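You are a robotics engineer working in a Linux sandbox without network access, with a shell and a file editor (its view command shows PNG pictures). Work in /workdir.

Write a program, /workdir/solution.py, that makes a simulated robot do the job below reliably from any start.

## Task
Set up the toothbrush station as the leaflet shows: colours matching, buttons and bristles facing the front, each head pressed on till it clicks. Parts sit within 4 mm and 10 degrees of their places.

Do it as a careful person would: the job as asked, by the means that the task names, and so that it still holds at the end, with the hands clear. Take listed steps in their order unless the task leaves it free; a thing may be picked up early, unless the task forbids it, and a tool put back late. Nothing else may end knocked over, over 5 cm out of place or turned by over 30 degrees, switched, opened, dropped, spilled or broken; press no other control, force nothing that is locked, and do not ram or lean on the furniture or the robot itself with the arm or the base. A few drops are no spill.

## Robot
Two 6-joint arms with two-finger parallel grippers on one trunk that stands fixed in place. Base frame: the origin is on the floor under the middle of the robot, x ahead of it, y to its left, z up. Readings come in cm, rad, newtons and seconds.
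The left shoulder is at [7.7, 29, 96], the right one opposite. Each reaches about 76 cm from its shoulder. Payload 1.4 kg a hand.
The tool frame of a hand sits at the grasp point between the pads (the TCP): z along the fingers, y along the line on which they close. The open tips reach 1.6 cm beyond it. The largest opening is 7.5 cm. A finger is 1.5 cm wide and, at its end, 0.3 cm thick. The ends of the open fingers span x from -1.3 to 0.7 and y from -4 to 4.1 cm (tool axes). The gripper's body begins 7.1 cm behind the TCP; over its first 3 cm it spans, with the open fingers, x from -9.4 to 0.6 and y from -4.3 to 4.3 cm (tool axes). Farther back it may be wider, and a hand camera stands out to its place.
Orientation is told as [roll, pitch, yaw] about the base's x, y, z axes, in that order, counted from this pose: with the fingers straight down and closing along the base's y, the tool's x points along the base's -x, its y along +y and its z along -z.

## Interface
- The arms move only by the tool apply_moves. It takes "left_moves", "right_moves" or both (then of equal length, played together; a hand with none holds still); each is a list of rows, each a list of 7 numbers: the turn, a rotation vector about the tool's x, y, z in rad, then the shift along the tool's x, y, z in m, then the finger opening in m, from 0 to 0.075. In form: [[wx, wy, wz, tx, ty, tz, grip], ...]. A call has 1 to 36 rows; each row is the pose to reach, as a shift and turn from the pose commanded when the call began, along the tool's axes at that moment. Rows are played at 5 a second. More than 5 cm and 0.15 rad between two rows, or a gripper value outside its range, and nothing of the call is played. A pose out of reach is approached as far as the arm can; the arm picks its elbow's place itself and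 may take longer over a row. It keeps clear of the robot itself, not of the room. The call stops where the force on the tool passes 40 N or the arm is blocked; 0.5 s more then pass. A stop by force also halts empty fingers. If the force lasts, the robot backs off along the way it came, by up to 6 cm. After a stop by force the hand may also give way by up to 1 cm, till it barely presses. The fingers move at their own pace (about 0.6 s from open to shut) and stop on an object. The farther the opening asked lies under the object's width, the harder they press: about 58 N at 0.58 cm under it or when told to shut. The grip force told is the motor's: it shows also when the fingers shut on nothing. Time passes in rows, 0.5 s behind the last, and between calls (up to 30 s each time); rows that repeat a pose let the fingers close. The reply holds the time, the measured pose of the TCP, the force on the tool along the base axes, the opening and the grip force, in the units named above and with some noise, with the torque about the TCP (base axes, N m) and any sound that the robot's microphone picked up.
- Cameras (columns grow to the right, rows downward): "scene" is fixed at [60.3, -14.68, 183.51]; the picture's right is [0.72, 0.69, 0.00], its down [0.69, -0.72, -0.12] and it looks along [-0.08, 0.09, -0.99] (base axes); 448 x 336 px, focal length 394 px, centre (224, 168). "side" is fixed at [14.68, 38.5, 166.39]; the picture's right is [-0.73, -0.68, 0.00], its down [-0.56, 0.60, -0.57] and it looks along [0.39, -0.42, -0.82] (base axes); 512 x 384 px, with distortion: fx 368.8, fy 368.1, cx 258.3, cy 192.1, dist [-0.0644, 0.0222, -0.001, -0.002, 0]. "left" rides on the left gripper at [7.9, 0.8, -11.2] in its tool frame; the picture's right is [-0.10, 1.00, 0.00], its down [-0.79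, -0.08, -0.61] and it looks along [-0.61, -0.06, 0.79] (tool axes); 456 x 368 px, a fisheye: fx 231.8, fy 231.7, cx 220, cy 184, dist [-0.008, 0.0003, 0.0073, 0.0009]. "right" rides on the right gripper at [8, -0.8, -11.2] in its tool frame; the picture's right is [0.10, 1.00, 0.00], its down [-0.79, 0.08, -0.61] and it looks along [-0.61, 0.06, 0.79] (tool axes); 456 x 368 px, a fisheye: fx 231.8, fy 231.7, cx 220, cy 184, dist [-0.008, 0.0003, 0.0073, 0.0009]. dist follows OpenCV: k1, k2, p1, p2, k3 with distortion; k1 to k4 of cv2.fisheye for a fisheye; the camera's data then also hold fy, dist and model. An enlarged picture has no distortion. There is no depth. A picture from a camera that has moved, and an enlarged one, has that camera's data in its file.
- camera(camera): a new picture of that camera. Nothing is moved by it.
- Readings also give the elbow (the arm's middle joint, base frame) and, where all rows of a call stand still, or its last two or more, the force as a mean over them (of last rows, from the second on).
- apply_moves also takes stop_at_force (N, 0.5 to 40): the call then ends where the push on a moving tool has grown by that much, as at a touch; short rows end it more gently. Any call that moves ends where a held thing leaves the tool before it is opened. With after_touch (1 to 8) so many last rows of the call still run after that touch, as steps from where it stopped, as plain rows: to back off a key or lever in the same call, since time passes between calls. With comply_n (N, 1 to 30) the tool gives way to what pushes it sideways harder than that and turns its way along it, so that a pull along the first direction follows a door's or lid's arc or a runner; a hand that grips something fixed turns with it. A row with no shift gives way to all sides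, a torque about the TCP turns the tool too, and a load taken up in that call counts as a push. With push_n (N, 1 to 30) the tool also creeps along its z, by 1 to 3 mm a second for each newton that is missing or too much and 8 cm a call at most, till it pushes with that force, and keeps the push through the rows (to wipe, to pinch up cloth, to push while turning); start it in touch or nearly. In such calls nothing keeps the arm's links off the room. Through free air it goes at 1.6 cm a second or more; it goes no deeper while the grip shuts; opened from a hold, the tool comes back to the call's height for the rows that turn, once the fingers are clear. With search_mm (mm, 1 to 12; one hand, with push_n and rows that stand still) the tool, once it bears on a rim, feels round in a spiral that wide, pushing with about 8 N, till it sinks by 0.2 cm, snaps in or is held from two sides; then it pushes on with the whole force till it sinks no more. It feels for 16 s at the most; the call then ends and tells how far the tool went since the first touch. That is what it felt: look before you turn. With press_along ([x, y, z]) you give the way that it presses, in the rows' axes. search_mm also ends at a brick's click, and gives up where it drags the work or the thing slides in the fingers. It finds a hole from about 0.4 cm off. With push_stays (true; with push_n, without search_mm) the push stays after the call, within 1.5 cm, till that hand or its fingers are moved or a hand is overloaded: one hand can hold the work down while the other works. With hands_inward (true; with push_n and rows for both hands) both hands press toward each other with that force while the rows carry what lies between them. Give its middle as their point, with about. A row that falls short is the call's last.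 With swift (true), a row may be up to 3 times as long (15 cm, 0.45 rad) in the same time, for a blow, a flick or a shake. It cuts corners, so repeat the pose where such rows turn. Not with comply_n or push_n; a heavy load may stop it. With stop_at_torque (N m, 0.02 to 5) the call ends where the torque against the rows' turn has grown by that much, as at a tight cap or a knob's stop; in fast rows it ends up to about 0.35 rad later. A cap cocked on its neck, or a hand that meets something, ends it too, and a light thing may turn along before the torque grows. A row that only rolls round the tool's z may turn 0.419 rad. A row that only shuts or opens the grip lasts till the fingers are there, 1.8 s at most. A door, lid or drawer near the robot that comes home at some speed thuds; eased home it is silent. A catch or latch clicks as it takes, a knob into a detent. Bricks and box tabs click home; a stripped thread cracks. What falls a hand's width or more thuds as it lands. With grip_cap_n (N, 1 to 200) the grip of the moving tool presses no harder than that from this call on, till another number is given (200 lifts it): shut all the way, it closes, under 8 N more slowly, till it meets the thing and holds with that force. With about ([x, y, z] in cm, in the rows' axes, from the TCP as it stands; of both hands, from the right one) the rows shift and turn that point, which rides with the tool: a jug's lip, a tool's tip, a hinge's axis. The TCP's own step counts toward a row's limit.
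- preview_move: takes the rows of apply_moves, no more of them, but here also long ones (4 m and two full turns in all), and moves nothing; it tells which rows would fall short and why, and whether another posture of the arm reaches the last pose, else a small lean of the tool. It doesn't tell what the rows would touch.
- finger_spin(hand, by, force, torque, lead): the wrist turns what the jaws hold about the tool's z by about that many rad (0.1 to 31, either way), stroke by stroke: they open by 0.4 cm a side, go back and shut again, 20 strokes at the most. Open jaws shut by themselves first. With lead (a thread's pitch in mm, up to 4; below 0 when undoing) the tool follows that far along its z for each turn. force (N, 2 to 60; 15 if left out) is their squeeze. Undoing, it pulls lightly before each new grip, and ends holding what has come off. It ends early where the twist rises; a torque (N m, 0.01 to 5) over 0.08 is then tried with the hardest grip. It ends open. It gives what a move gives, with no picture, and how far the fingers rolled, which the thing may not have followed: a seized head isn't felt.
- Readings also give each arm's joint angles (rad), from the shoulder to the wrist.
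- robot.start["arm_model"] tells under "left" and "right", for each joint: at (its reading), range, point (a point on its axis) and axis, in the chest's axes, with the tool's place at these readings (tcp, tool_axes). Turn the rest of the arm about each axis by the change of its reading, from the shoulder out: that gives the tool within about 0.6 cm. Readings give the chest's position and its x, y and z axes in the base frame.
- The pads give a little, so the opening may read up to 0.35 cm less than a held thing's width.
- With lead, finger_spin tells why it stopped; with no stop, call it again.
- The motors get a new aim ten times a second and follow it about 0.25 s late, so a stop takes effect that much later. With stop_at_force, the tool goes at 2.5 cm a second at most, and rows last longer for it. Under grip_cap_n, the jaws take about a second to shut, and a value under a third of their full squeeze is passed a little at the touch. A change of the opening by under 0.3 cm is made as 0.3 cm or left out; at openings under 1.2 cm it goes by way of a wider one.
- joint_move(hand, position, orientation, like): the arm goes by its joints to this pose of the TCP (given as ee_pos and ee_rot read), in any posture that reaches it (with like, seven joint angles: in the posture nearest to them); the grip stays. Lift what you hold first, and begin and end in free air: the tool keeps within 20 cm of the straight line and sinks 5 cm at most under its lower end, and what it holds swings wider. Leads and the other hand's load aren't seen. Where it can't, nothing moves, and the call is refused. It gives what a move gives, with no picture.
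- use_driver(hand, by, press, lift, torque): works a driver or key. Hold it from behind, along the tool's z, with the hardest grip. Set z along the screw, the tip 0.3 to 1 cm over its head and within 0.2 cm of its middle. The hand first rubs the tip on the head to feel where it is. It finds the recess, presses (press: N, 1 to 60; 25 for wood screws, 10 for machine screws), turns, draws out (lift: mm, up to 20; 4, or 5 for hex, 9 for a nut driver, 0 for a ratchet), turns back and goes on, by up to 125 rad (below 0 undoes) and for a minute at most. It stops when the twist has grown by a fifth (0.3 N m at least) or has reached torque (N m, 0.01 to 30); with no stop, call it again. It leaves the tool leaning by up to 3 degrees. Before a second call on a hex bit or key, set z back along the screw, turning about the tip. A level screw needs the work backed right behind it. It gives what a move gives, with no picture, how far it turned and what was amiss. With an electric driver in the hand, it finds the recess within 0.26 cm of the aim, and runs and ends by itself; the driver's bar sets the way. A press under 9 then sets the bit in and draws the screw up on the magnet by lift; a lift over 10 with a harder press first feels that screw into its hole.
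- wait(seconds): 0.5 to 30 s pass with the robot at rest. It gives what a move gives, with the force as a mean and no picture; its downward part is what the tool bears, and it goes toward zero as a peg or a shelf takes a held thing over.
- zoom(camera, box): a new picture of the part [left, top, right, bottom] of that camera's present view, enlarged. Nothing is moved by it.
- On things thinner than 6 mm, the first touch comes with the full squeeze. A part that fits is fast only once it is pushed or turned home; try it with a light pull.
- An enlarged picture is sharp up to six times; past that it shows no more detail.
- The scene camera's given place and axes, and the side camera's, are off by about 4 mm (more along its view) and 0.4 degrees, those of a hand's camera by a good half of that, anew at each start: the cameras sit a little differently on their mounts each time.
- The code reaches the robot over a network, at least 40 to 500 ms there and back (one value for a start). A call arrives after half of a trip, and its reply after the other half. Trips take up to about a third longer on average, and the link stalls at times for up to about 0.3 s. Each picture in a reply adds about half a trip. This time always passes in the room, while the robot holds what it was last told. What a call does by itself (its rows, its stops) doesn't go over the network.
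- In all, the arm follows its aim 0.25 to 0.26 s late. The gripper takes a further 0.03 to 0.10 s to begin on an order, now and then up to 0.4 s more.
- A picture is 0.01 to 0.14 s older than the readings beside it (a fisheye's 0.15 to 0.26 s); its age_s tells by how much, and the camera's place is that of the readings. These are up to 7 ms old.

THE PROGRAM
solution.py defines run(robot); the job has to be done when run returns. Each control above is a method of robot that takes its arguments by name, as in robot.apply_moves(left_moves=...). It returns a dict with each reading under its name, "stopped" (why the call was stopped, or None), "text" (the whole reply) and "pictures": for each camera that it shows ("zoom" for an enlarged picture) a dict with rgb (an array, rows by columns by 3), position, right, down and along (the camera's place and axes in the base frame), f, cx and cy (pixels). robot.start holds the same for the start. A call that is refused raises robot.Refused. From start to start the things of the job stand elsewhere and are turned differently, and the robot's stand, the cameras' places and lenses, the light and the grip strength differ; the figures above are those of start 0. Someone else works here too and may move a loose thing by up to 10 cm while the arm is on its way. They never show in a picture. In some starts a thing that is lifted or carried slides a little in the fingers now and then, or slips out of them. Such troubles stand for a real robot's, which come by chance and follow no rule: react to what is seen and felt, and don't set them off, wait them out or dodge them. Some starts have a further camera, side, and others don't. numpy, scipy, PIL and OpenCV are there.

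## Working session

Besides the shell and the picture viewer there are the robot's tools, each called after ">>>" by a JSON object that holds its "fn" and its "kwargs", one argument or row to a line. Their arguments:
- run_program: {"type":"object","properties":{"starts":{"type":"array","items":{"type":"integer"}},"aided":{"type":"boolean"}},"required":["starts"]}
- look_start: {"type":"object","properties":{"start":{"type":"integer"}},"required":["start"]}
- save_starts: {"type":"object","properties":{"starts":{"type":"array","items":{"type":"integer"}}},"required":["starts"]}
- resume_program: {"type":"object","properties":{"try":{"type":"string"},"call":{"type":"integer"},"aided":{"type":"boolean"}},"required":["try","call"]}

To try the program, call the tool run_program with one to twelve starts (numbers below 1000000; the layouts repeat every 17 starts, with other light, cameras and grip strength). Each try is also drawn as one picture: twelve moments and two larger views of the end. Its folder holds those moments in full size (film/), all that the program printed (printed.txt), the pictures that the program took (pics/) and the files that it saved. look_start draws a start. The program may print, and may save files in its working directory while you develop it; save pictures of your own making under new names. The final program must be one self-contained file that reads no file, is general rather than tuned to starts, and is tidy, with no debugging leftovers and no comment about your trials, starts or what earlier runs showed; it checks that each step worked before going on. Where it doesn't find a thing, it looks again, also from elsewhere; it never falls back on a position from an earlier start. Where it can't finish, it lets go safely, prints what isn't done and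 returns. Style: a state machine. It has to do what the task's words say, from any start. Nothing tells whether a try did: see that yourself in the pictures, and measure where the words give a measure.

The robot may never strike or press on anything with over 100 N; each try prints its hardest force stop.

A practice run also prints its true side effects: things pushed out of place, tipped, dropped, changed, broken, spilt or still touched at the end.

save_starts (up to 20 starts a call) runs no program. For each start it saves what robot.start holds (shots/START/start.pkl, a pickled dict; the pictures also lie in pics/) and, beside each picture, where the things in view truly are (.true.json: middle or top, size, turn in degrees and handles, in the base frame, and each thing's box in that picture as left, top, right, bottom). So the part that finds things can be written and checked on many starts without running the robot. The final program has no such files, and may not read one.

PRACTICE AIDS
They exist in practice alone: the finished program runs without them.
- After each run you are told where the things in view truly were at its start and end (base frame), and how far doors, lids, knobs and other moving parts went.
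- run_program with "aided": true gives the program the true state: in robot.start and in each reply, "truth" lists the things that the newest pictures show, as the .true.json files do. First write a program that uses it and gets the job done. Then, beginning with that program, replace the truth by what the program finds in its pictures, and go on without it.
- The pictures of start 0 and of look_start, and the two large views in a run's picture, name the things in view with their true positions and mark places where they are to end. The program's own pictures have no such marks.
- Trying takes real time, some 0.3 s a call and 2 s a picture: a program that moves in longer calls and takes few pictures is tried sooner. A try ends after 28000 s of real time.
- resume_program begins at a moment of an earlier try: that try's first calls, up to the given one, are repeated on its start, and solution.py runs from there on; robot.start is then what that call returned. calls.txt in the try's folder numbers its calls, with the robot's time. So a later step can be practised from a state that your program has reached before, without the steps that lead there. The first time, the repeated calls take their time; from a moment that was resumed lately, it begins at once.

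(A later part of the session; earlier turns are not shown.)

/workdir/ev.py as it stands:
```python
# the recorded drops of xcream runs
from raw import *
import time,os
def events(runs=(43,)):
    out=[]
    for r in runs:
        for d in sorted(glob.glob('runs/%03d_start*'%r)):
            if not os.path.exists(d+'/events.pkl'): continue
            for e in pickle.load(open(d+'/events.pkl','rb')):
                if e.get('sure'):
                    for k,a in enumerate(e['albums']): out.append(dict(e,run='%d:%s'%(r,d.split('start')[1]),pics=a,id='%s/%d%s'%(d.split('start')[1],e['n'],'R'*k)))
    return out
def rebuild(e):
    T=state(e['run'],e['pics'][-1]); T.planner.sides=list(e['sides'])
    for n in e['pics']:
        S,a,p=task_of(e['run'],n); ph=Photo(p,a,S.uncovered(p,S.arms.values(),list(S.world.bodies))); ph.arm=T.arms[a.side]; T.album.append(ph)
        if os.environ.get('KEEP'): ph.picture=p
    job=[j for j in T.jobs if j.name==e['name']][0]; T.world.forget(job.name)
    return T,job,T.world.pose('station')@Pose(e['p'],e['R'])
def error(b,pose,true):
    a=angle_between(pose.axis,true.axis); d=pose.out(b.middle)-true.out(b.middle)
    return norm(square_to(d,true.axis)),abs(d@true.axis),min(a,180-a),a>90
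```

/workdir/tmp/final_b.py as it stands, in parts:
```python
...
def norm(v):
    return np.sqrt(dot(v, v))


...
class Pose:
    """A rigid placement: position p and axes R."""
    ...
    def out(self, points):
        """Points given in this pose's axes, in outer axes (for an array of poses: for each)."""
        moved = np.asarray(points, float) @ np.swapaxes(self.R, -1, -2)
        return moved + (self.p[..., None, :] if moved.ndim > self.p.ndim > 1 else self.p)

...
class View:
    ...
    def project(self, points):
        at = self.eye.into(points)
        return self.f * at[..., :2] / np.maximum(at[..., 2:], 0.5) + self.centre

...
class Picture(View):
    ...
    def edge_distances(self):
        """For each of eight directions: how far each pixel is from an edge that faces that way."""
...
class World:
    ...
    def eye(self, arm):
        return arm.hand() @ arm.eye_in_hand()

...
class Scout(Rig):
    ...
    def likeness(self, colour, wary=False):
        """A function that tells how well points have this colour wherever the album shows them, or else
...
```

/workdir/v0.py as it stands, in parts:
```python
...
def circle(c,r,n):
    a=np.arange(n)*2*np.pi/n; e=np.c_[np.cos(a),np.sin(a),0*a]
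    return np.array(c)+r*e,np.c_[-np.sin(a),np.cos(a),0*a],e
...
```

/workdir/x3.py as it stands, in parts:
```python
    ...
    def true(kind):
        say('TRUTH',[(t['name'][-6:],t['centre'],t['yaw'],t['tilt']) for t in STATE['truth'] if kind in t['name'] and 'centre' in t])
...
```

View /workdir/tmp/end0.png

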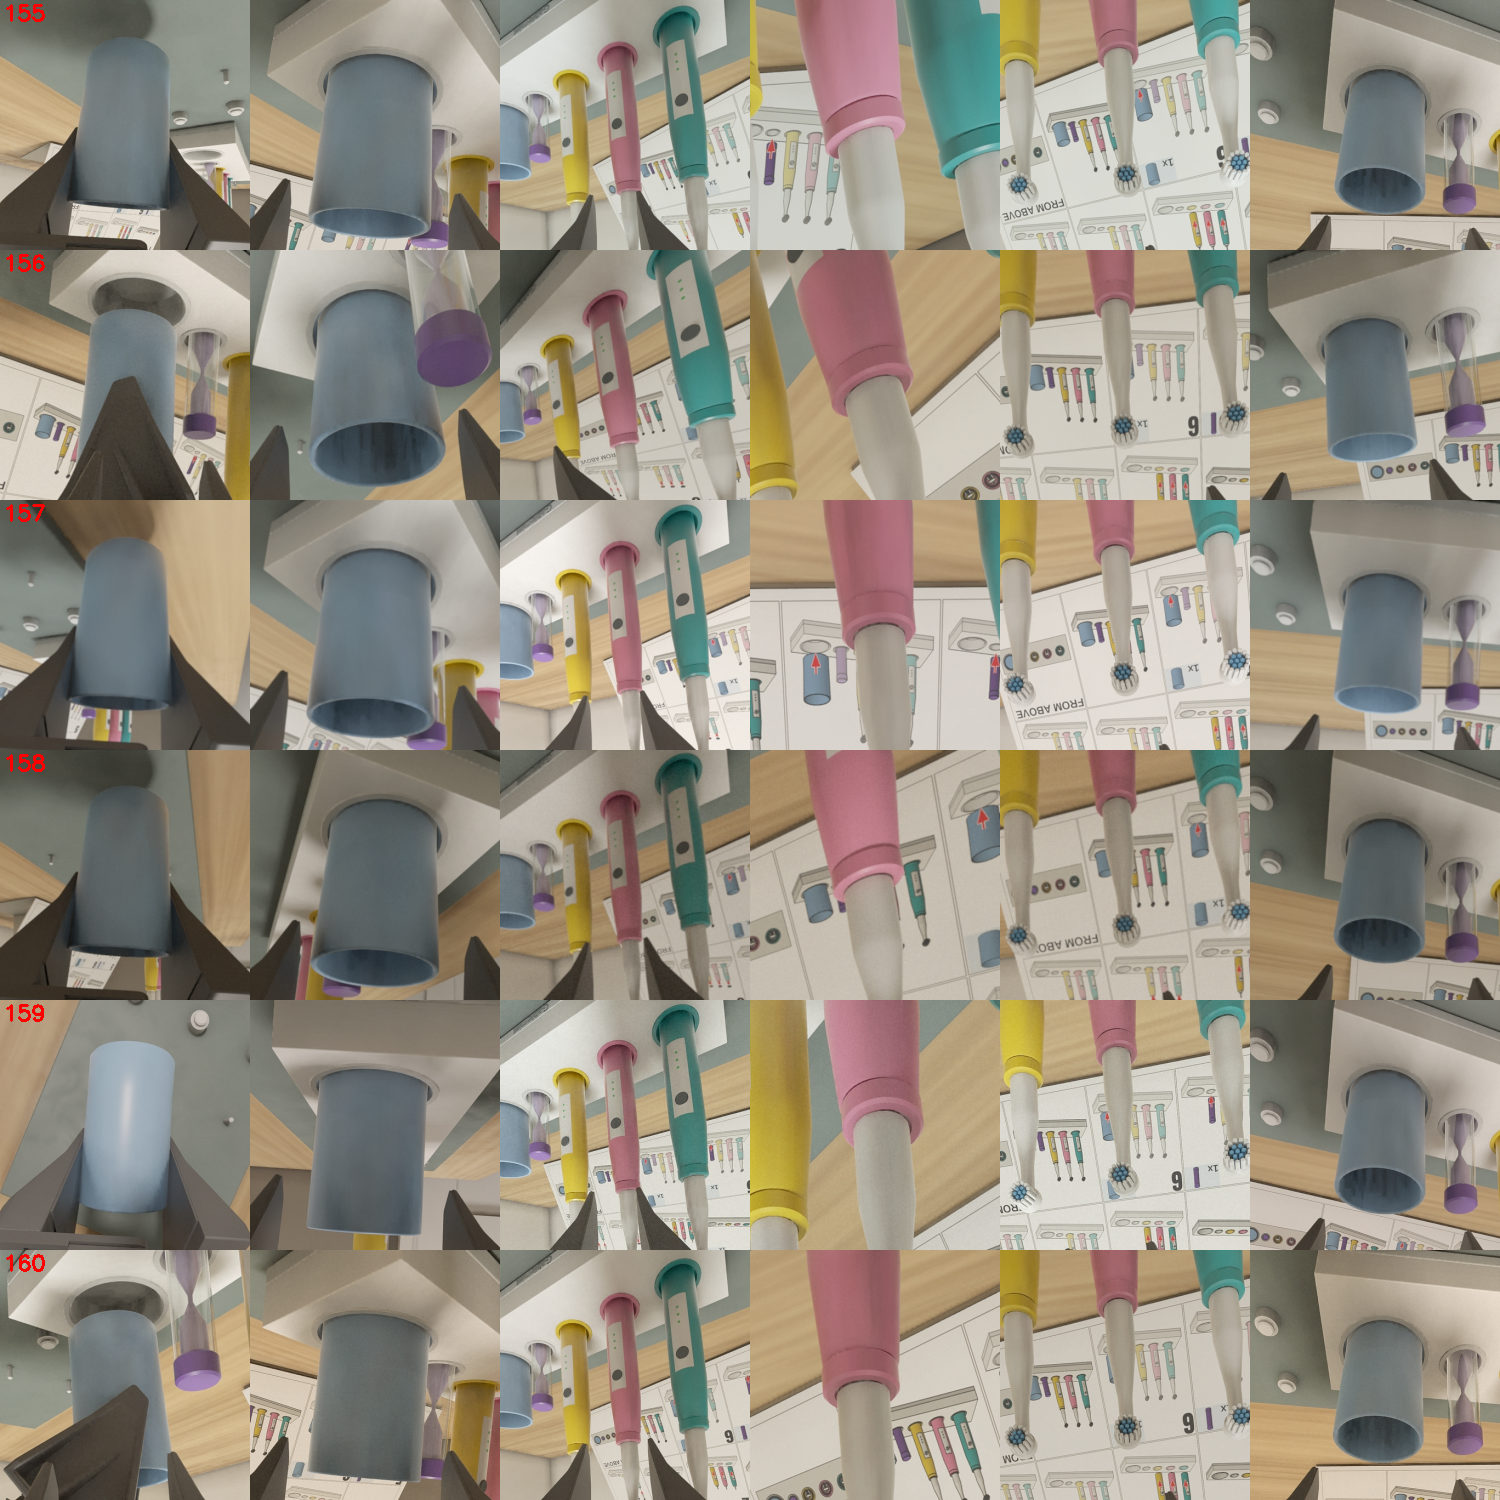

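View /workdir/tmp/end1.png

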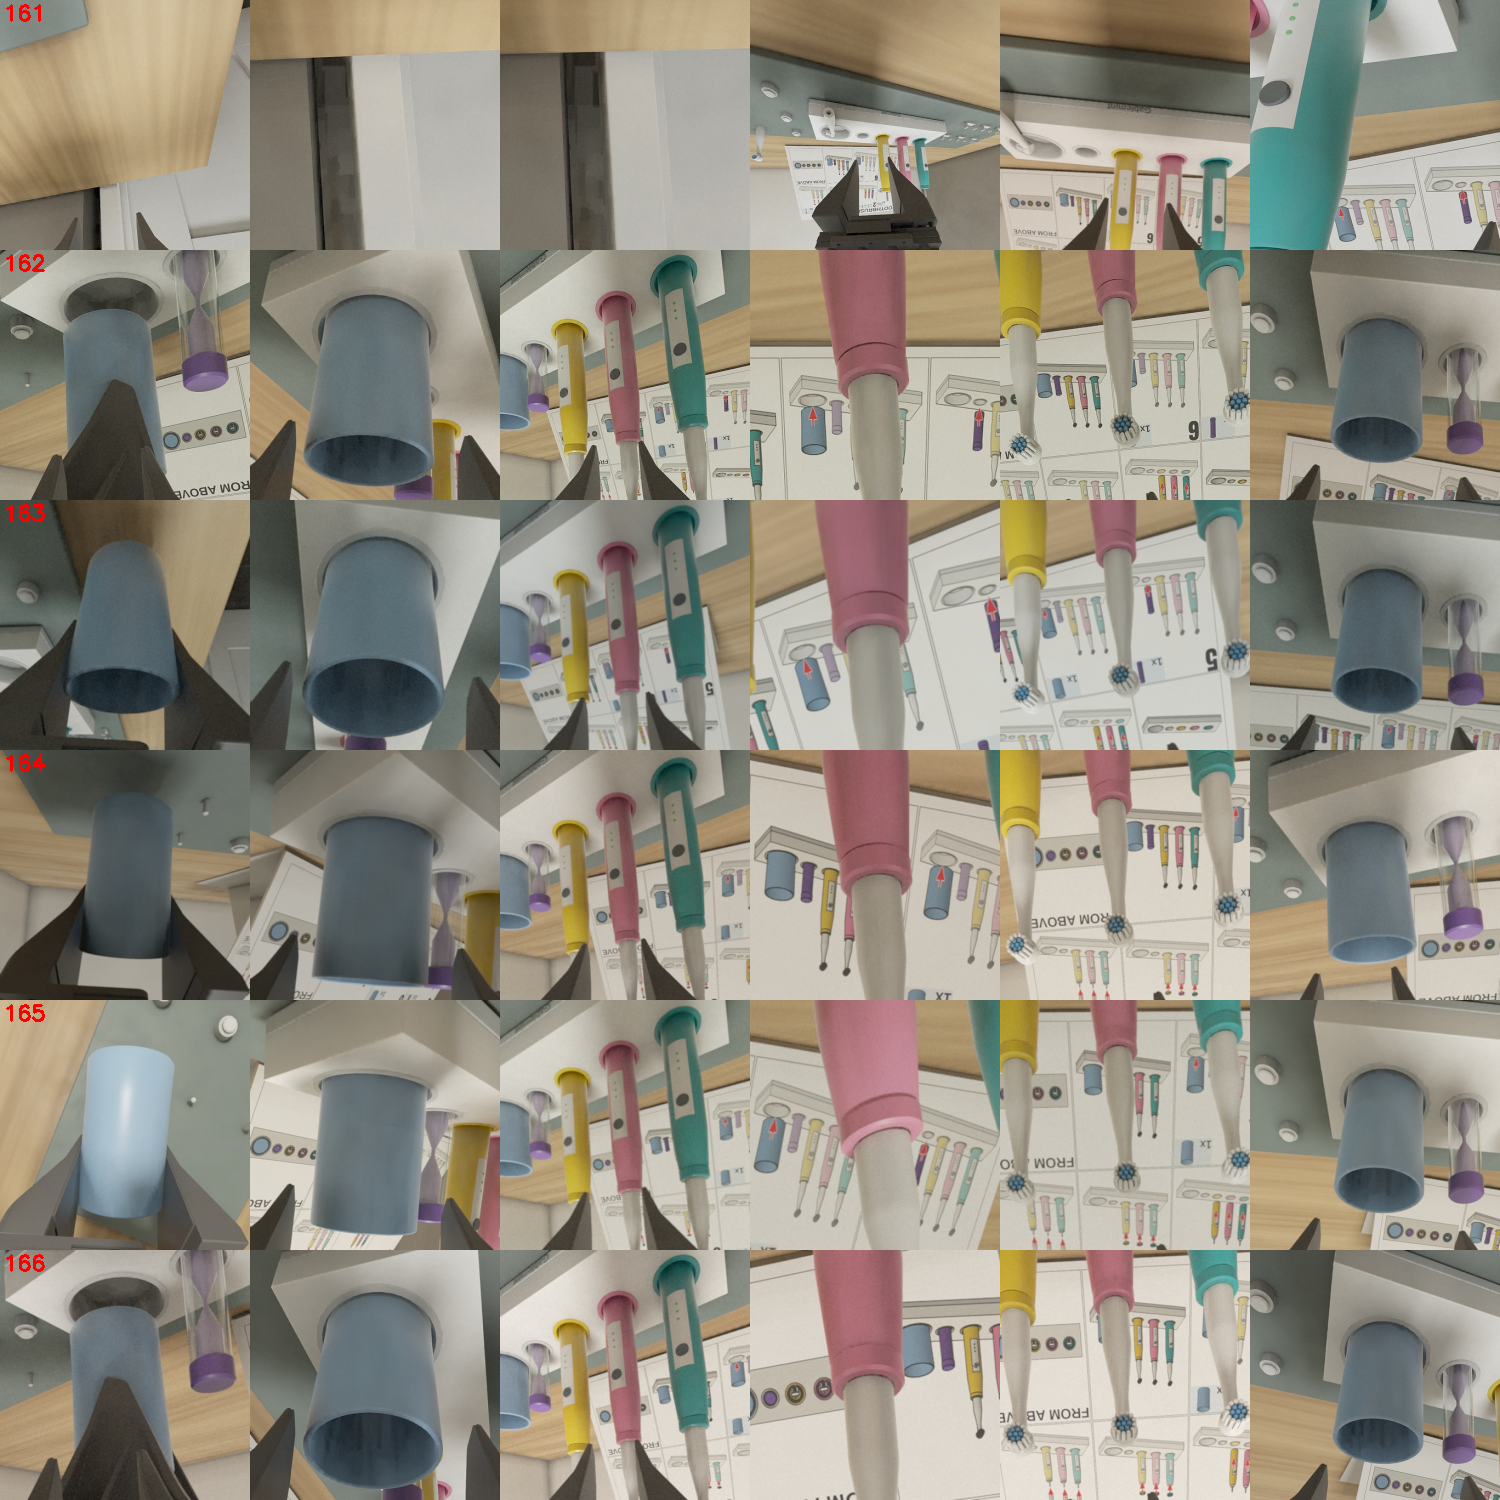

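```bash
cd /workdir; cat > ol1.py <<'EOF'
from ev import *
for e in events():
    P=Pose(e['p'],e['R']); print('%-7s'%e['id'],np.round(P.out([0,0,0]),1),np.round(P.out([0,0,6.7]),1),'tilt %3d'%e['tilt'],len(e['pics']),e.get('move'))
EOF
python3 ol1.py; cat seq.py | head -50; cat src/p7_rig.py | sed -n 100,213p
```

```text
0/1     [ 2.6 -8.7 -1.3] [ -2.9 -11.9   0.9] tilt  70 8 False
0/1R    [ 2.6 -8.7 -1.3] [ -2.9 -11.9   0.9] tilt  70 32 False
0/2     [-3.2 -7.3  0.9] [  2.7 -10.3   0.3] tilt  96 8 True
0/3     [-4.2 -8.3  0.7] [ 2.4 -9.5  0.9] tilt  89 8 True
0/4     [-5.1 -0.3  0.8] [-0.  -4.7  0.5] tilt  94 8 True
0/5     [-2.5 -7.4  0.8] [  2.9 -11.4   0.8] tilt  91 8 True
0/6     [ -1.6 -10.   -1.3] [ 4.  -7.2  1.2] tilt  68 8 False
0/7     [ -2.9 -10.6   1.8] [ -8.6 -11.1  -1.6] tilt 121 8 True
0/7R    [ -2.9 -10.6   1.8] [ -8.6 -11.1  -1.6] tilt 121 32 True
0/8     [ 8.6 -4.  -2.4] [ 3.1 -3.6  1.4] tilt  54 8 True
0/9     [-15.6   6.7  -3.7] [-9.   6.7 -2.7] tilt  82 8 True
0/10    [-5.3 -4.1  0.8] [ 1.4 -4.3  0.7] tilt  93 8 True
0/11    [-1.6 -6.8  1. ] [ 4.  -3.2  0.5] tilt  94 8 True
10/1    [-7.1 10.7 -1.8] [-12.3   6.5  -2.7] tilt  99 8 True
10/1R   [-7.1 10.7 -1.8] [-12.3   6.5  -2.7] tilt  99 32 True
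10/2    [  3.1 -13.9   1.9] [ -1.3 -10.   -1.3] tilt 118 8 True
10/3    [ -0.5 -15.8   0.9] [ -3.9 -10.    0.9] tilt  91 8 True
10/4    [ 3.3 -9.4  1.2] [-2.8 -6.7  0.6] tilt  91 8 True
10/5    [ 2.8 -9.5 -1.3] [-3.3 -8.2  1.2] tilt  68 8 True
10/6    [ 0.7 -7.3  1. ] [-5.4 -4.5  0.4] tilt  95 8 True
10/7    [-1.8 -6.3  0.9] [ -0.1 -12.8   0.8] tilt  91 8 True
10/7R   [-1.8 -6.3  0.9] [ -0.1 -12.8   0.8] tilt  91 32 True
10/8    [ -5.  -16.6  -2.1] [  1.6 -15.5  -2.5] tilt  94 8 True
10/9    [-8.8 -5.6 -2.3] [-3.3 -6.8  1.3] tilt  57 8 True
10/10   [ -1.1 -11.7  -1.3] [ 2.6 -6.6  0.9] tilt  70 8 False
10/11   [ -1.7 -10.9   0.6] [  4.9 -11.9   0.7] tilt  89 8 True
5/1     [ -1.2 -10.1  -1.9] [-1.3 -9.9  4.8] tilt   0 8 True
5/1R    [ -1.2 -10.1  -1.9] [-1.3 -9.9  4.8] tilt   0 32 True
5/2     [ 1.4 -6.4  1. ] [3.1 0.  0.6] tilt  95 8 True
5/3     [ -0.8 -12.6   0.8] [ 4.4 -8.5  0.5] tilt  93 8 True
5/4     [ -3.8 -10.3   1.7] [  2.1 -10.6  -1.4] tilt 117 8 True
5/5     [-6.1 -9.3  0.8] [ 0.1 -6.9  0.6] tilt  93 8 True
5/6     [-1.  -8.3 -1.3] [  1.6 -14.    1.1] tilt  69 8 False
5/7     [ 4.1 -7.   0.7] [-2.5 -6.1  1.1] tilt  86 8 True
5/7R    [ 4.1 -7.   0.7] [-2.5 -6.1  1.1] tilt  86 32 True
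5/8     [  5.7 -11.2   1.8] [ 0.2 -8.  -0.4] tilt 108 8 True
5/9     [ -1.5 -11.2   0.5] [ 0.8 -4.9  0.8] tilt  86 8 True
5/10    [ 8.5 -9.8 -2. ] [ 6.2 -3.5 -2.2] tilt  91 8 True
5/11    [  7.2 -12.1   0.6] [ 1.5 -8.6  0.9] tilt  89 8 True
8/1     [-2.9 -6.4 -0.1] [-3.1 -6.3  6.6] tilt   0 8 True
8/1R    [-2.9 -6.4 -0.1] [-3.1 -6.3  6.6] tilt   0 32 True
8/2     [ 0.6 -4.1  1.1] [-5.6 -6.5  0.4] tilt  96 8 True
8/3     [  2.7 -10.8  -1.3] [ -3.5 -10.3   1. ] tilt  69 8 False
8/4     [-0.5 -8.1 -1.6] [  4.9 -10.8   1.4] tilt  67 8 False
8/5     [ 2.  -5.5  0.1] [ 2.6 -5.8  6.8] tilt   5 8 True
8/6     [ -1.1 -11.5  -0.3] [  5.3 -12.1   1.4] tilt  74 8 False
from replay import *
import sys,re
def short(n):
    w=n.split(); return w[0]+'-'+w[3][0] if len(w)>3 else w[0][0]+'H' if len(w)==2 else n
def seq(run,first_part,last,verbose=False):
    d=glob.glob('/workdir/runs/%03d_*'%run)[0]; load(run,1); T=Task(Fake(STARTS[d])); W=T.world
    stars={int(l[1:4]):re.findall(r'\*([\w-]+):',l) for l in open(d+'/log.txt') if re.match(r'v\d\d\d',l)}
    for n in range(1,last+1):
        V,a,data,_=load(run,n); arm=T.arms[a.side]
        for h,x in V.arms.items():
            W.arm_moved(T.arms[h],x.q-T.arms[h].q); T.arms[h].q,T.arms[h].opening=x.q,x.opening
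        p=Picture(data,arm.gains); p.eye=W.eye(arm)
        if n<first_part: T.sight_station(arm,p); continue
        if n==first_part:
            for b in V.parts():
                W.put(b,'table',W.pose('table').inverse()@W.pose('station')@V.pose('station').inverse()@V.pose(b.name),V.cov[V.slots[b.name],V.slots[b.name]])
        names=[b.name for b in W.parts() if short(b.name) in stars[n]]
        M=T.measure(arm,p,names)
        for k,m in zip(names,M):
            W.bodies[k].sure|=m.clear
            if verbose: print(n,short(k),'%.2f %.1f'%(m.quality,m.surprise),W.pose('station').into(W.middle(k)),'%.2f'%W.doubt(k,'station',W.middle(k)))
    return T
TRUE={'tH':(1,27.4,-1.2),'pH':(1,21.2,-1.2),'yH':(1,33.6,-1.2),'ring-t':(-5,-18.5,-1.7),'ring-y':(1,-18.5,-1.7),'ring-p':(7,-18.5,-1.7)}
def report(T):
    W=T.world
    for b in W.parts():
        p=W.pose('station').into(W.middle(b.name)); t=TRUE.get(short(b.name))
        if b.kind=='head': t=(round((p[0]-1)/6)*6+1,-25,0.6)
        if t: print('  ',short(b.name),10*(p-t),'%.1f'%(10*W.doubt(b.name,'station',W.middle(b.name))))
    for a in T.arms.values(): print(a.side,'mount',a.errors[MOUNT][:3],np.degrees(a.errors[MOUNT][3:]),'z',np.round(a.errors/ARM_SPREAD,1)[:18])
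if __name__=='__main__':
    report(seq(*map(int,sys.argv[1:4]),True))

    def glide(self, arm, hand, pace=1.0, **how):
        """Moves the hand on a straight line to a pose."""
        self.follow(arm, arm.joints_for(line(arm.hand(), hand, 1.0)), pace, **how)

    def settle(self, arm, hand, within, tries):
        """Closes the gap that friction leaves between the hand and a pose."""
        for _ in range(tries):
            miss = arm.hand().to(hand)
            if norm(miss[:3]) < within and norm(miss[3:]) < within / 8:
                break
            self.play(arm, np.tile(arm.joints_for(hand), (2, 1)))

    def withdraw(self, arm):
        """Takes the hand out of a tight place: upward with a part, else rather backward."""
        hand, load = arm.hand(), self.planner.load(arm)
        ways = [EZ] if load else [-hand.axis, unit(EZ - hand.axis), EZ]
        paths = [arm.joints_for(line(hand, hand.shifted(BACK_OFF * way), 1.0)) for way in ways]
        paths = [path[np.minimum.accumulate(arm.leeway(path)) > 0] for path in paths]
        paths = [path for path in paths if len(path) > 1]
        rooms = [min(self.planner.room(arm, path, arm.opening, passing=True).min(), 0.3) + 0.02 * len(path)
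                 for path in paths]
        if paths and hand.p[2] < self.level() + 26:
            self.follow(arm, paths[int(np.argmax(rooms))], 0.7)

    def travel(self, arm, q, grip=None):
        """Goes to a posture by a clear path, with the other arm out of the way if need be. A part
        that is about to touch something is lifted first."""
        if self.planner.load(arm) and self.planner.room(arm, arm.q[None], arm.opening, passing=True) < 0.2:
            self.withdraw(arm)
        opening = max(arm.opening, grip or 0)
        route = self.planner.route(arm, q, opening)
        other = self.planner.other(arm)
        if route is None and not self.parked(other):
            way = self.planner.route(other, self.planner.parking(other), other.opening)
            if way is not None:
                self.drive(other, way)
                route = self.planner.route(arm, q, opening)
        if route is None:
            self.planner.obstructed[arm.side].append(q)
            raise Setback("there is no clear path for the %s arm" % arm.side)
        arm.grip = arm.grip if grip is None else grip
        self.drive(arm, route)

    def drive(self, arm, route):
        """Follows a route, gingerly if it may lead into the unknown. Where the empty hand meets
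        something, it backs off."""
        load, path = self.planner.load(arm), between(np.vstack([arm.q, route]), 0.02)
        try:
            if arm.venture:
                self.follow(arm, route, 1.0, stop_at_force=18)
            else:
                self.follow(arm, route, 2.5 if load else 3.5)
        except Setback:
            if not load:
                self.follow(arm, path[max(norm(path - arm.q).argmin() - 8, 0)], 1.5)
            raise
        if load:
            self.world.loosen(load.name, spread([0.06, 0.01, 0.06], [0.2, 0.8, 0.2]))

    def parked(self, arm):
        return norm(arm.q - self.planner.parking(arm)) < 0.1

    def park(self, arm):
        if not self.parked(arm):
            self.travel(arm, self.planner.parking(arm))

    # ---- looking

    def view(self, arm, points, distance, cost_of_way, but=(), lowest=0.0):
        """Brings a camera to where it sees these points. False if there is no such place."""
        for q in itertools.islice(self.planner.vantages(arm, points, distance, cost_of_way, but, lowest), 4):
            route = self.planner.route(arm, q, arm.opening)
            if route is not None:
                self.drive(arm, route)
                return True
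        return False

    def look(self, arm, points):
        """An enlarged picture of these points from a hand's camera, once the arms have come to rest."""
        if not self.steady:
            self.note(self.robot.wait(seconds=0.7))
            self.steady = True
        data = self.robot.zoom(camera=arm.side, box=arm.window(points))["pictures"]["zoom"]
        picture = Picture(data, arm.gains)
        q = arm.solve(picture.eye @ arm.mount.inverse())
        self.world.arm_moved(arm, q - arm.q)
        arm.q, picture.eye = q, self.world.eye(arm)
        return picture

    def see(self, arm, names, margin=1.0, points=None, seek=True):
        """Pictures some things, or these points of them, and measures them. Returns their matches."""
        world = self.world
        if points is None:
            points = np.vstack([world.pose(name).out(world.bodies[name].skin) for name in names])
        margin += min(2.5 * world.doubt(names[0], arm.side, points.mean(0)), 3)
        return self.measure(arm, self.look(arm, star(points[:, None], margin).reshape(-1, 3)), names, seek)

    def freedom(self, body):
        if not body.loose:
            return SLIP if body.parent in self.arms else RATTLE
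        return SLIDE + spread(0, [0, 0, 7], body.local.R) if body.sure else GUESS

    def measure(self, arm, picture, names, seek=True):
        """Refines all that a picture shows, and may seek the named things farther off. A part
        that is missing from it is no longer sure."""
        world, matches = self.world, {}
        bodies = [world.bodies["station"], world.bodies["board"]]
        for body in bodies + sorted(world.parts(), key=lambda part: part.name not in names):
            jump = self.freedom(body) if seek and body.name in names else None
            matches[body.name] = world.measure(picture, arm, body.name, jump)
            if matches[body.name].absent and body.kind in LENGTH and not world.carried(body.name):
                body.sure = False
        return [matches[name] for name in names]
```

```bash
cd /workdir; cat > ol2.py <<'EOF'
import os; os.environ['KEEP']='1'
from ev import *
import sys
E={e['id']:e for e in events()}
rows=[]
for k in sys.argv[1:]:
    t=time.time(); T,job,true=rebuild(E[k]); print(time.time()-t); T.likeness('cream'); row=[];row2=[]
    for ph in T.album[:8]:
        p=ph.picture; c=ph.project(true.out(job.part.middle)); s=int(6*ph.f/norm(ph.eye.p-true.p)); print(k,ph.size,int(ph.f),s)
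        M=np.float32([[90/s,0,90-c[0]*90/s],[0,90/s,90-c[1]*90/s]])
        im=cv2.warpAffine(np.uint8(np.clip(p.rgb*255,0,255)),M,(180,180))
        ed=cv2.warpAffine(np.uint8(255*(p.edge_distances.min(0)==0)),M,(180,180))
        for z in (0,6.7): cv2.circle(im,tuple(int(v) for v in M@np.r_[ph.project(true.out([0,0,z])),1]),2,(255,0,0),-1)
        row.append(im); row2.append(np.dstack([ed]*3))
    rows+=[np.hstack(row),np.hstack(row2)]
cv2.imwrite('tmp/o.png',np.vstack(rows)[:,:,::-1])
EOF
python3 ol2.py 0/1 0/4 10/4 5/3
```

```text
1.9760515689849854
0/1 [456 456] 213 31
0/1 [456 456] 585 87
0/1 [456 456] 213 40
0/1 [456 456] 388 73
0/1 [456 456] 213 43
0/1 [456 456] 405 82
0/1 [456 456] 212 40
0/1 [456 456] 378 72
2.0769190788269043
0/4 [456 456] 213 47
0/4 [456 456] 411 92
0/4 [456 456] 213 47
0/4 [456 456] 408 90
0/4 [456 456] 213 45
0/4 [456 456] 405 85
0/4 [456 456] 213 48
0/4 [456 456] 406 91
1.3874726295471191
10/4 [456 456] 213 40
10/4 [456 456] 426 80
10/4 [456 456] 213 39
10/4 [456 456] 392 72
10/4 [456 456] 213 45
10/4 [456 456] 404 87
10/4 [456 456] 212 40
10/4 [456 456] 409 78
1.4319517612457275
5/3 [456 456] 212 43
5/3 [456 456] 408 84
5/3 [456 456] 213 48
5/3 [456 456] 403 92
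5/3 [456 456] 212 48
5/3 [456 456] 412 93
5/3 [456 456] 212 45
5/3 [456 456] 433 92
```

View /workdir/tmp/o.png

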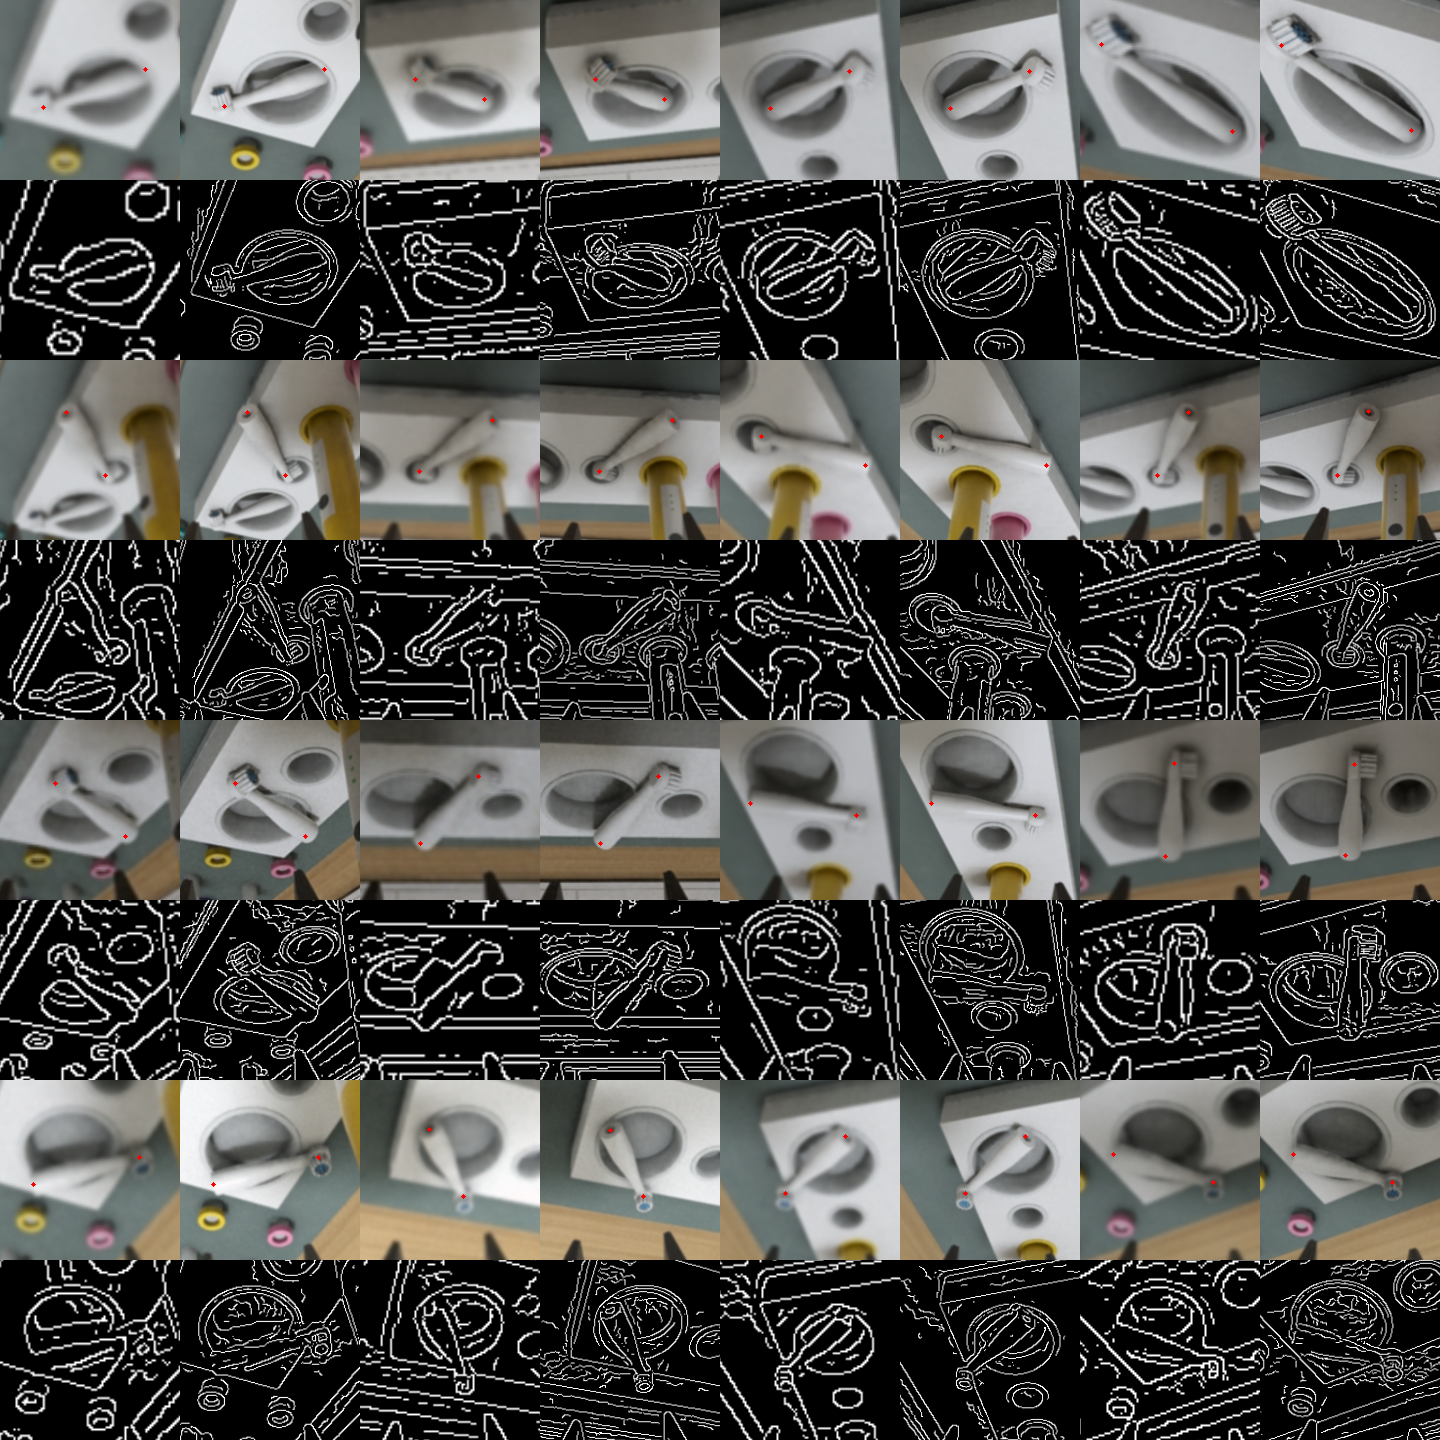

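```bash
cd /workdir; cat src/p1_math.py | sed -n 1,190p; sed -n 1,40p replay.py
```

```text
"""Sets up the toothbrush station as its leaflet shows: the handles into the sockets of their colours,
then the rings, the heads, the sand timer and the beaker.

A state machine (Task, at the end) takes one part at a time: it finds, fetches, carries, aligns,
inserts, presses and releases it, and looks whether it sits. Everything is measured by fitting the
outlines of known shapes to pictures from the hands' cameras. One Kalman filter (World) keeps the
poses of all things together with the errors of both arms, and a Planner chooses grasps and paths
that keep clear of what is known. Where no one grasp leads to a part's seat, the part is put down on
the way and taken anew.
"""

import enum
import functools
import itertools

import cv2
import numpy as np
from scipy import ndimage
from scipy.spatial import KDTree
from scipy.spatial.transform import Rotation

EX, EY, EZ = np.eye(3)
FINGERS_DOWN = np.diag([-1.0, 1.0, -1.0])
SKEWS = np.cross(np.eye(3), np.eye(3)[:, None]).reshape(3, 9)


# ------------------------------------------------------------------ geometry
# Lengths are in cm. Vectors, rotations and poses may come singly or in arrays.

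def dot(a, b):
    return (a * b).sum(-1)


def norm(v):
    return np.sqrt(dot(v, v))


def unit(v):
    v = np.asarray(v, float)
    return v / np.maximum(norm(v), 1e-12)[..., None]


def cross(a, b):
    return a[..., [1, 2, 0]] * b[..., [2, 0, 1]] - a[..., [2, 0, 1]] * b[..., [1, 2, 0]]


def along(amount, direction):
    return np.asarray(amount, float)[..., None] * direction


def square_to(v, axis):
    return v - along(dot(v, axis), axis)


def ramp(x, low, high):
    return np.clip((x - low) / (high - low), 0, 1)


def wrapped(degrees):
    return (degrees + 180) % 360 - 180


def heading(v):
    return np.degrees(np.arctan2(v[..., 1], v[..., 0]))


def angle_between(a, b):
    return np.degrees(np.arccos(np.clip(dot(unit(a), unit(b)), -1, 1)))


def angle_about(axis, a, b):
    """The angle (rad) of the turn about an axis that lines a up with b."""
    return np.arctan2(dot(cross(a, b), axis), dot(square_to(a, axis), b))


def skew(v):
    return (v @ SKEWS).reshape(v.shape[:-1] + (3, 3))


def turn(w):
    """The rotation matrix of a rotation vector."""
    angle, k = np.maximum(norm(w), 1e-9)[..., None, None], skew(w)
    return np.eye(3) + np.sin(angle) / angle * k + 2 * (np.sin(angle / 2) / angle) ** 2 * k @ k


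def turn_of(R):
    """The rotation vector of a rotation matrix."""
    return Rotation.from_matrix(R).as_rotvec()


def turned(R, v):
    return (R @ v[..., None])[..., 0]


def yawed(degrees):
    return turn(along(np.radians(degrees), EZ))


def swing(a, b):
    """The least rotation that takes direction a to direction b."""
    axis = cross(a, b + 1e-9 * np.array([0.8, 0.5, 0.3]))
    return turn(along(np.radians(angle_between(a, b)), unit(axis)))


def aim(pitch, yaw=0.0):
    """A tool orientation: fingers down, tipped forward by pitch, then turned by yaw."""
    return yawed(yaw) @ turn(along(np.radians(pitch), -EY)) @ FINGERS_DOWN


def combinations(*lists):
    return [a.ravel() for a in np.meshgrid(*lists, indexing="ij")]


def batches(items, size):
    return [items[k:k + size] for k in range(0, len(items), size)]


def star(centre, radius):
    return centre + radius * np.vstack([np.eye(3), -np.eye(3)])


class Pose:
    """A rigid placement: position p and axes R."""

    def __init__(self, p=(0, 0, 0), R=np.eye(3)):
        self.p, self.R = np.array(p, float), R
        if self.p.shape[:-1] != R.shape[:-2]:
            self.p, self.R = self.p + 0 * R[..., 0], R + 0 * self.p[..., None]

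    def __matmul__(self, other):
        return Pose(self.p + turned(self.R, other.p), self.R @ other.R)

    def __getitem__(self, index):
        return Pose(self.p[index], self.R[index])

    @property
    def axis(self):
        return self.R[..., 2]

    def inverse(self):
        back = np.swapaxes(self.R, -1, -2)
        return Pose(-turned(back, self.p), back)

    def out(self, points):
        """Points given in this pose's axes, in outer axes (for an array of poses: for each)."""
        moved = np.asarray(points, float) @ np.swapaxes(self.R, -1, -2)
        return moved + (self.p[..., None, :] if moved.ndim > self.p.ndim > 1 else self.p)

    def into(self, points):
        return (np.asarray(points, float) - self.p) @ self.R

    def shifted(self, d):
        return Pose(self.p + d, self.R)

    def spun_like(self, R):
        """This place and this z axis, with the other axes as near to those of R as can be."""
        return Pose(self.p, swing(R[:, 2], self.axis) @ R)

    def nudged(self, twist):
        return Pose(self.p + twist[..., :3], turn(twist[..., 3:]) @ self.R)

    def to(self, other):
        """The shift and the turn, in outer axes, that lead to another pose."""
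        return np.concatenate([other.p - self.p, turn_of(other.R @ self.inverse().R)], -1)

    @staticmethod
    def join(poses):
        return Pose(np.concatenate([x.p.reshape(-1, 3) for x in poses]),
                    np.concatenate([x.R.reshape(-1, 3, 3) for x in poses]))


def lever(origin, point, axes=np.eye(3)):
    """Maps a twist about origin, given along axes, to the twist about point."""
    found = np.zeros((6, 6))
    found[:3, :3] = found[3:, 3:] = axes
    found[:3, 3:] = -skew(point - origin) @ axes
    return found


def between(corners, step):
    """Postures on the straight lines through corners, at most step (rad) apart."""
    legs = [np.linspace(a, b, int(abs(b - a).max() / step) + 2)[1:] for a, b in zip(corners, corners[1:])]
    return np.vstack([corners[0]] + legs)


def line(a, b, step):
    """Poses from just after a up to b, at most step (cm) apart."""
    twist = a.to(b)
    count = int(max(norm(twist[:3]), 20 * norm(twist[3:])) / step) + 1
    return a.nudged(along(np.arange(1, count + 1) / count, twist))
from lib import *
SHAPES=dict(PART_SHAPES,station=station_shape,board=lambda c:board_shape(),table=lambda c:[],leaflet=lambda c:leaflet_shape())
STARTS={}
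def folder(run):
    a=str(run).split(':'); return glob.glob('/workdir/runs/%03d_start%s'%(int(a[0]),a[1] if len(a)>1 else '*'))[0]
def load(run,n):
    d=folder(run)
    if d not in STARTS: STARTS[d]=pickle.load(open(d+'/start.pkl','rb'))
    side,call,data,snap,truth=pickle.load(open(d+'/s%03d.pkl'%n,'rb'))
    data['rgb']=cv2.imread(d+'/s%03d.png'%n)[:,:,::-1].copy()
    arms={h:Arm(STARTS[d],h) for h in('left','right')}; W=World(arms)
    for h,(q,e,o) in snap['arms'].items(): arms[h].q,arms[h].errors,arms[h].opening=q,e,o; arms[h].grip=o
    c=snap['cov'].astype(float); W.cov=(c+c.T)/2; W.slots=snap['slots']
    for name,kind,colour,parent,p,R,sure in snap['bodies']:
        b=Body(name,kind,SHAPES[kind](colour),colour); b.parent,b.local=parent,Pose(p,R); b.sure=sure; W.bodies[name]=b
    return W,arms[side],data,truth
class Fake:
    class Refused(Exception): pass
    def __init__(s,start): s.start=start
def task_of(run,n):
    W,arm,data,_=load(run,n); d=folder(run)
    T=Task(Fake(STARTS[d])); T.world=W; T.arms=W.arms; T.planner=Planner(W)
    p=Picture(data,arm.gains); p.eye=W.eye(arm); return T,arm,p
```

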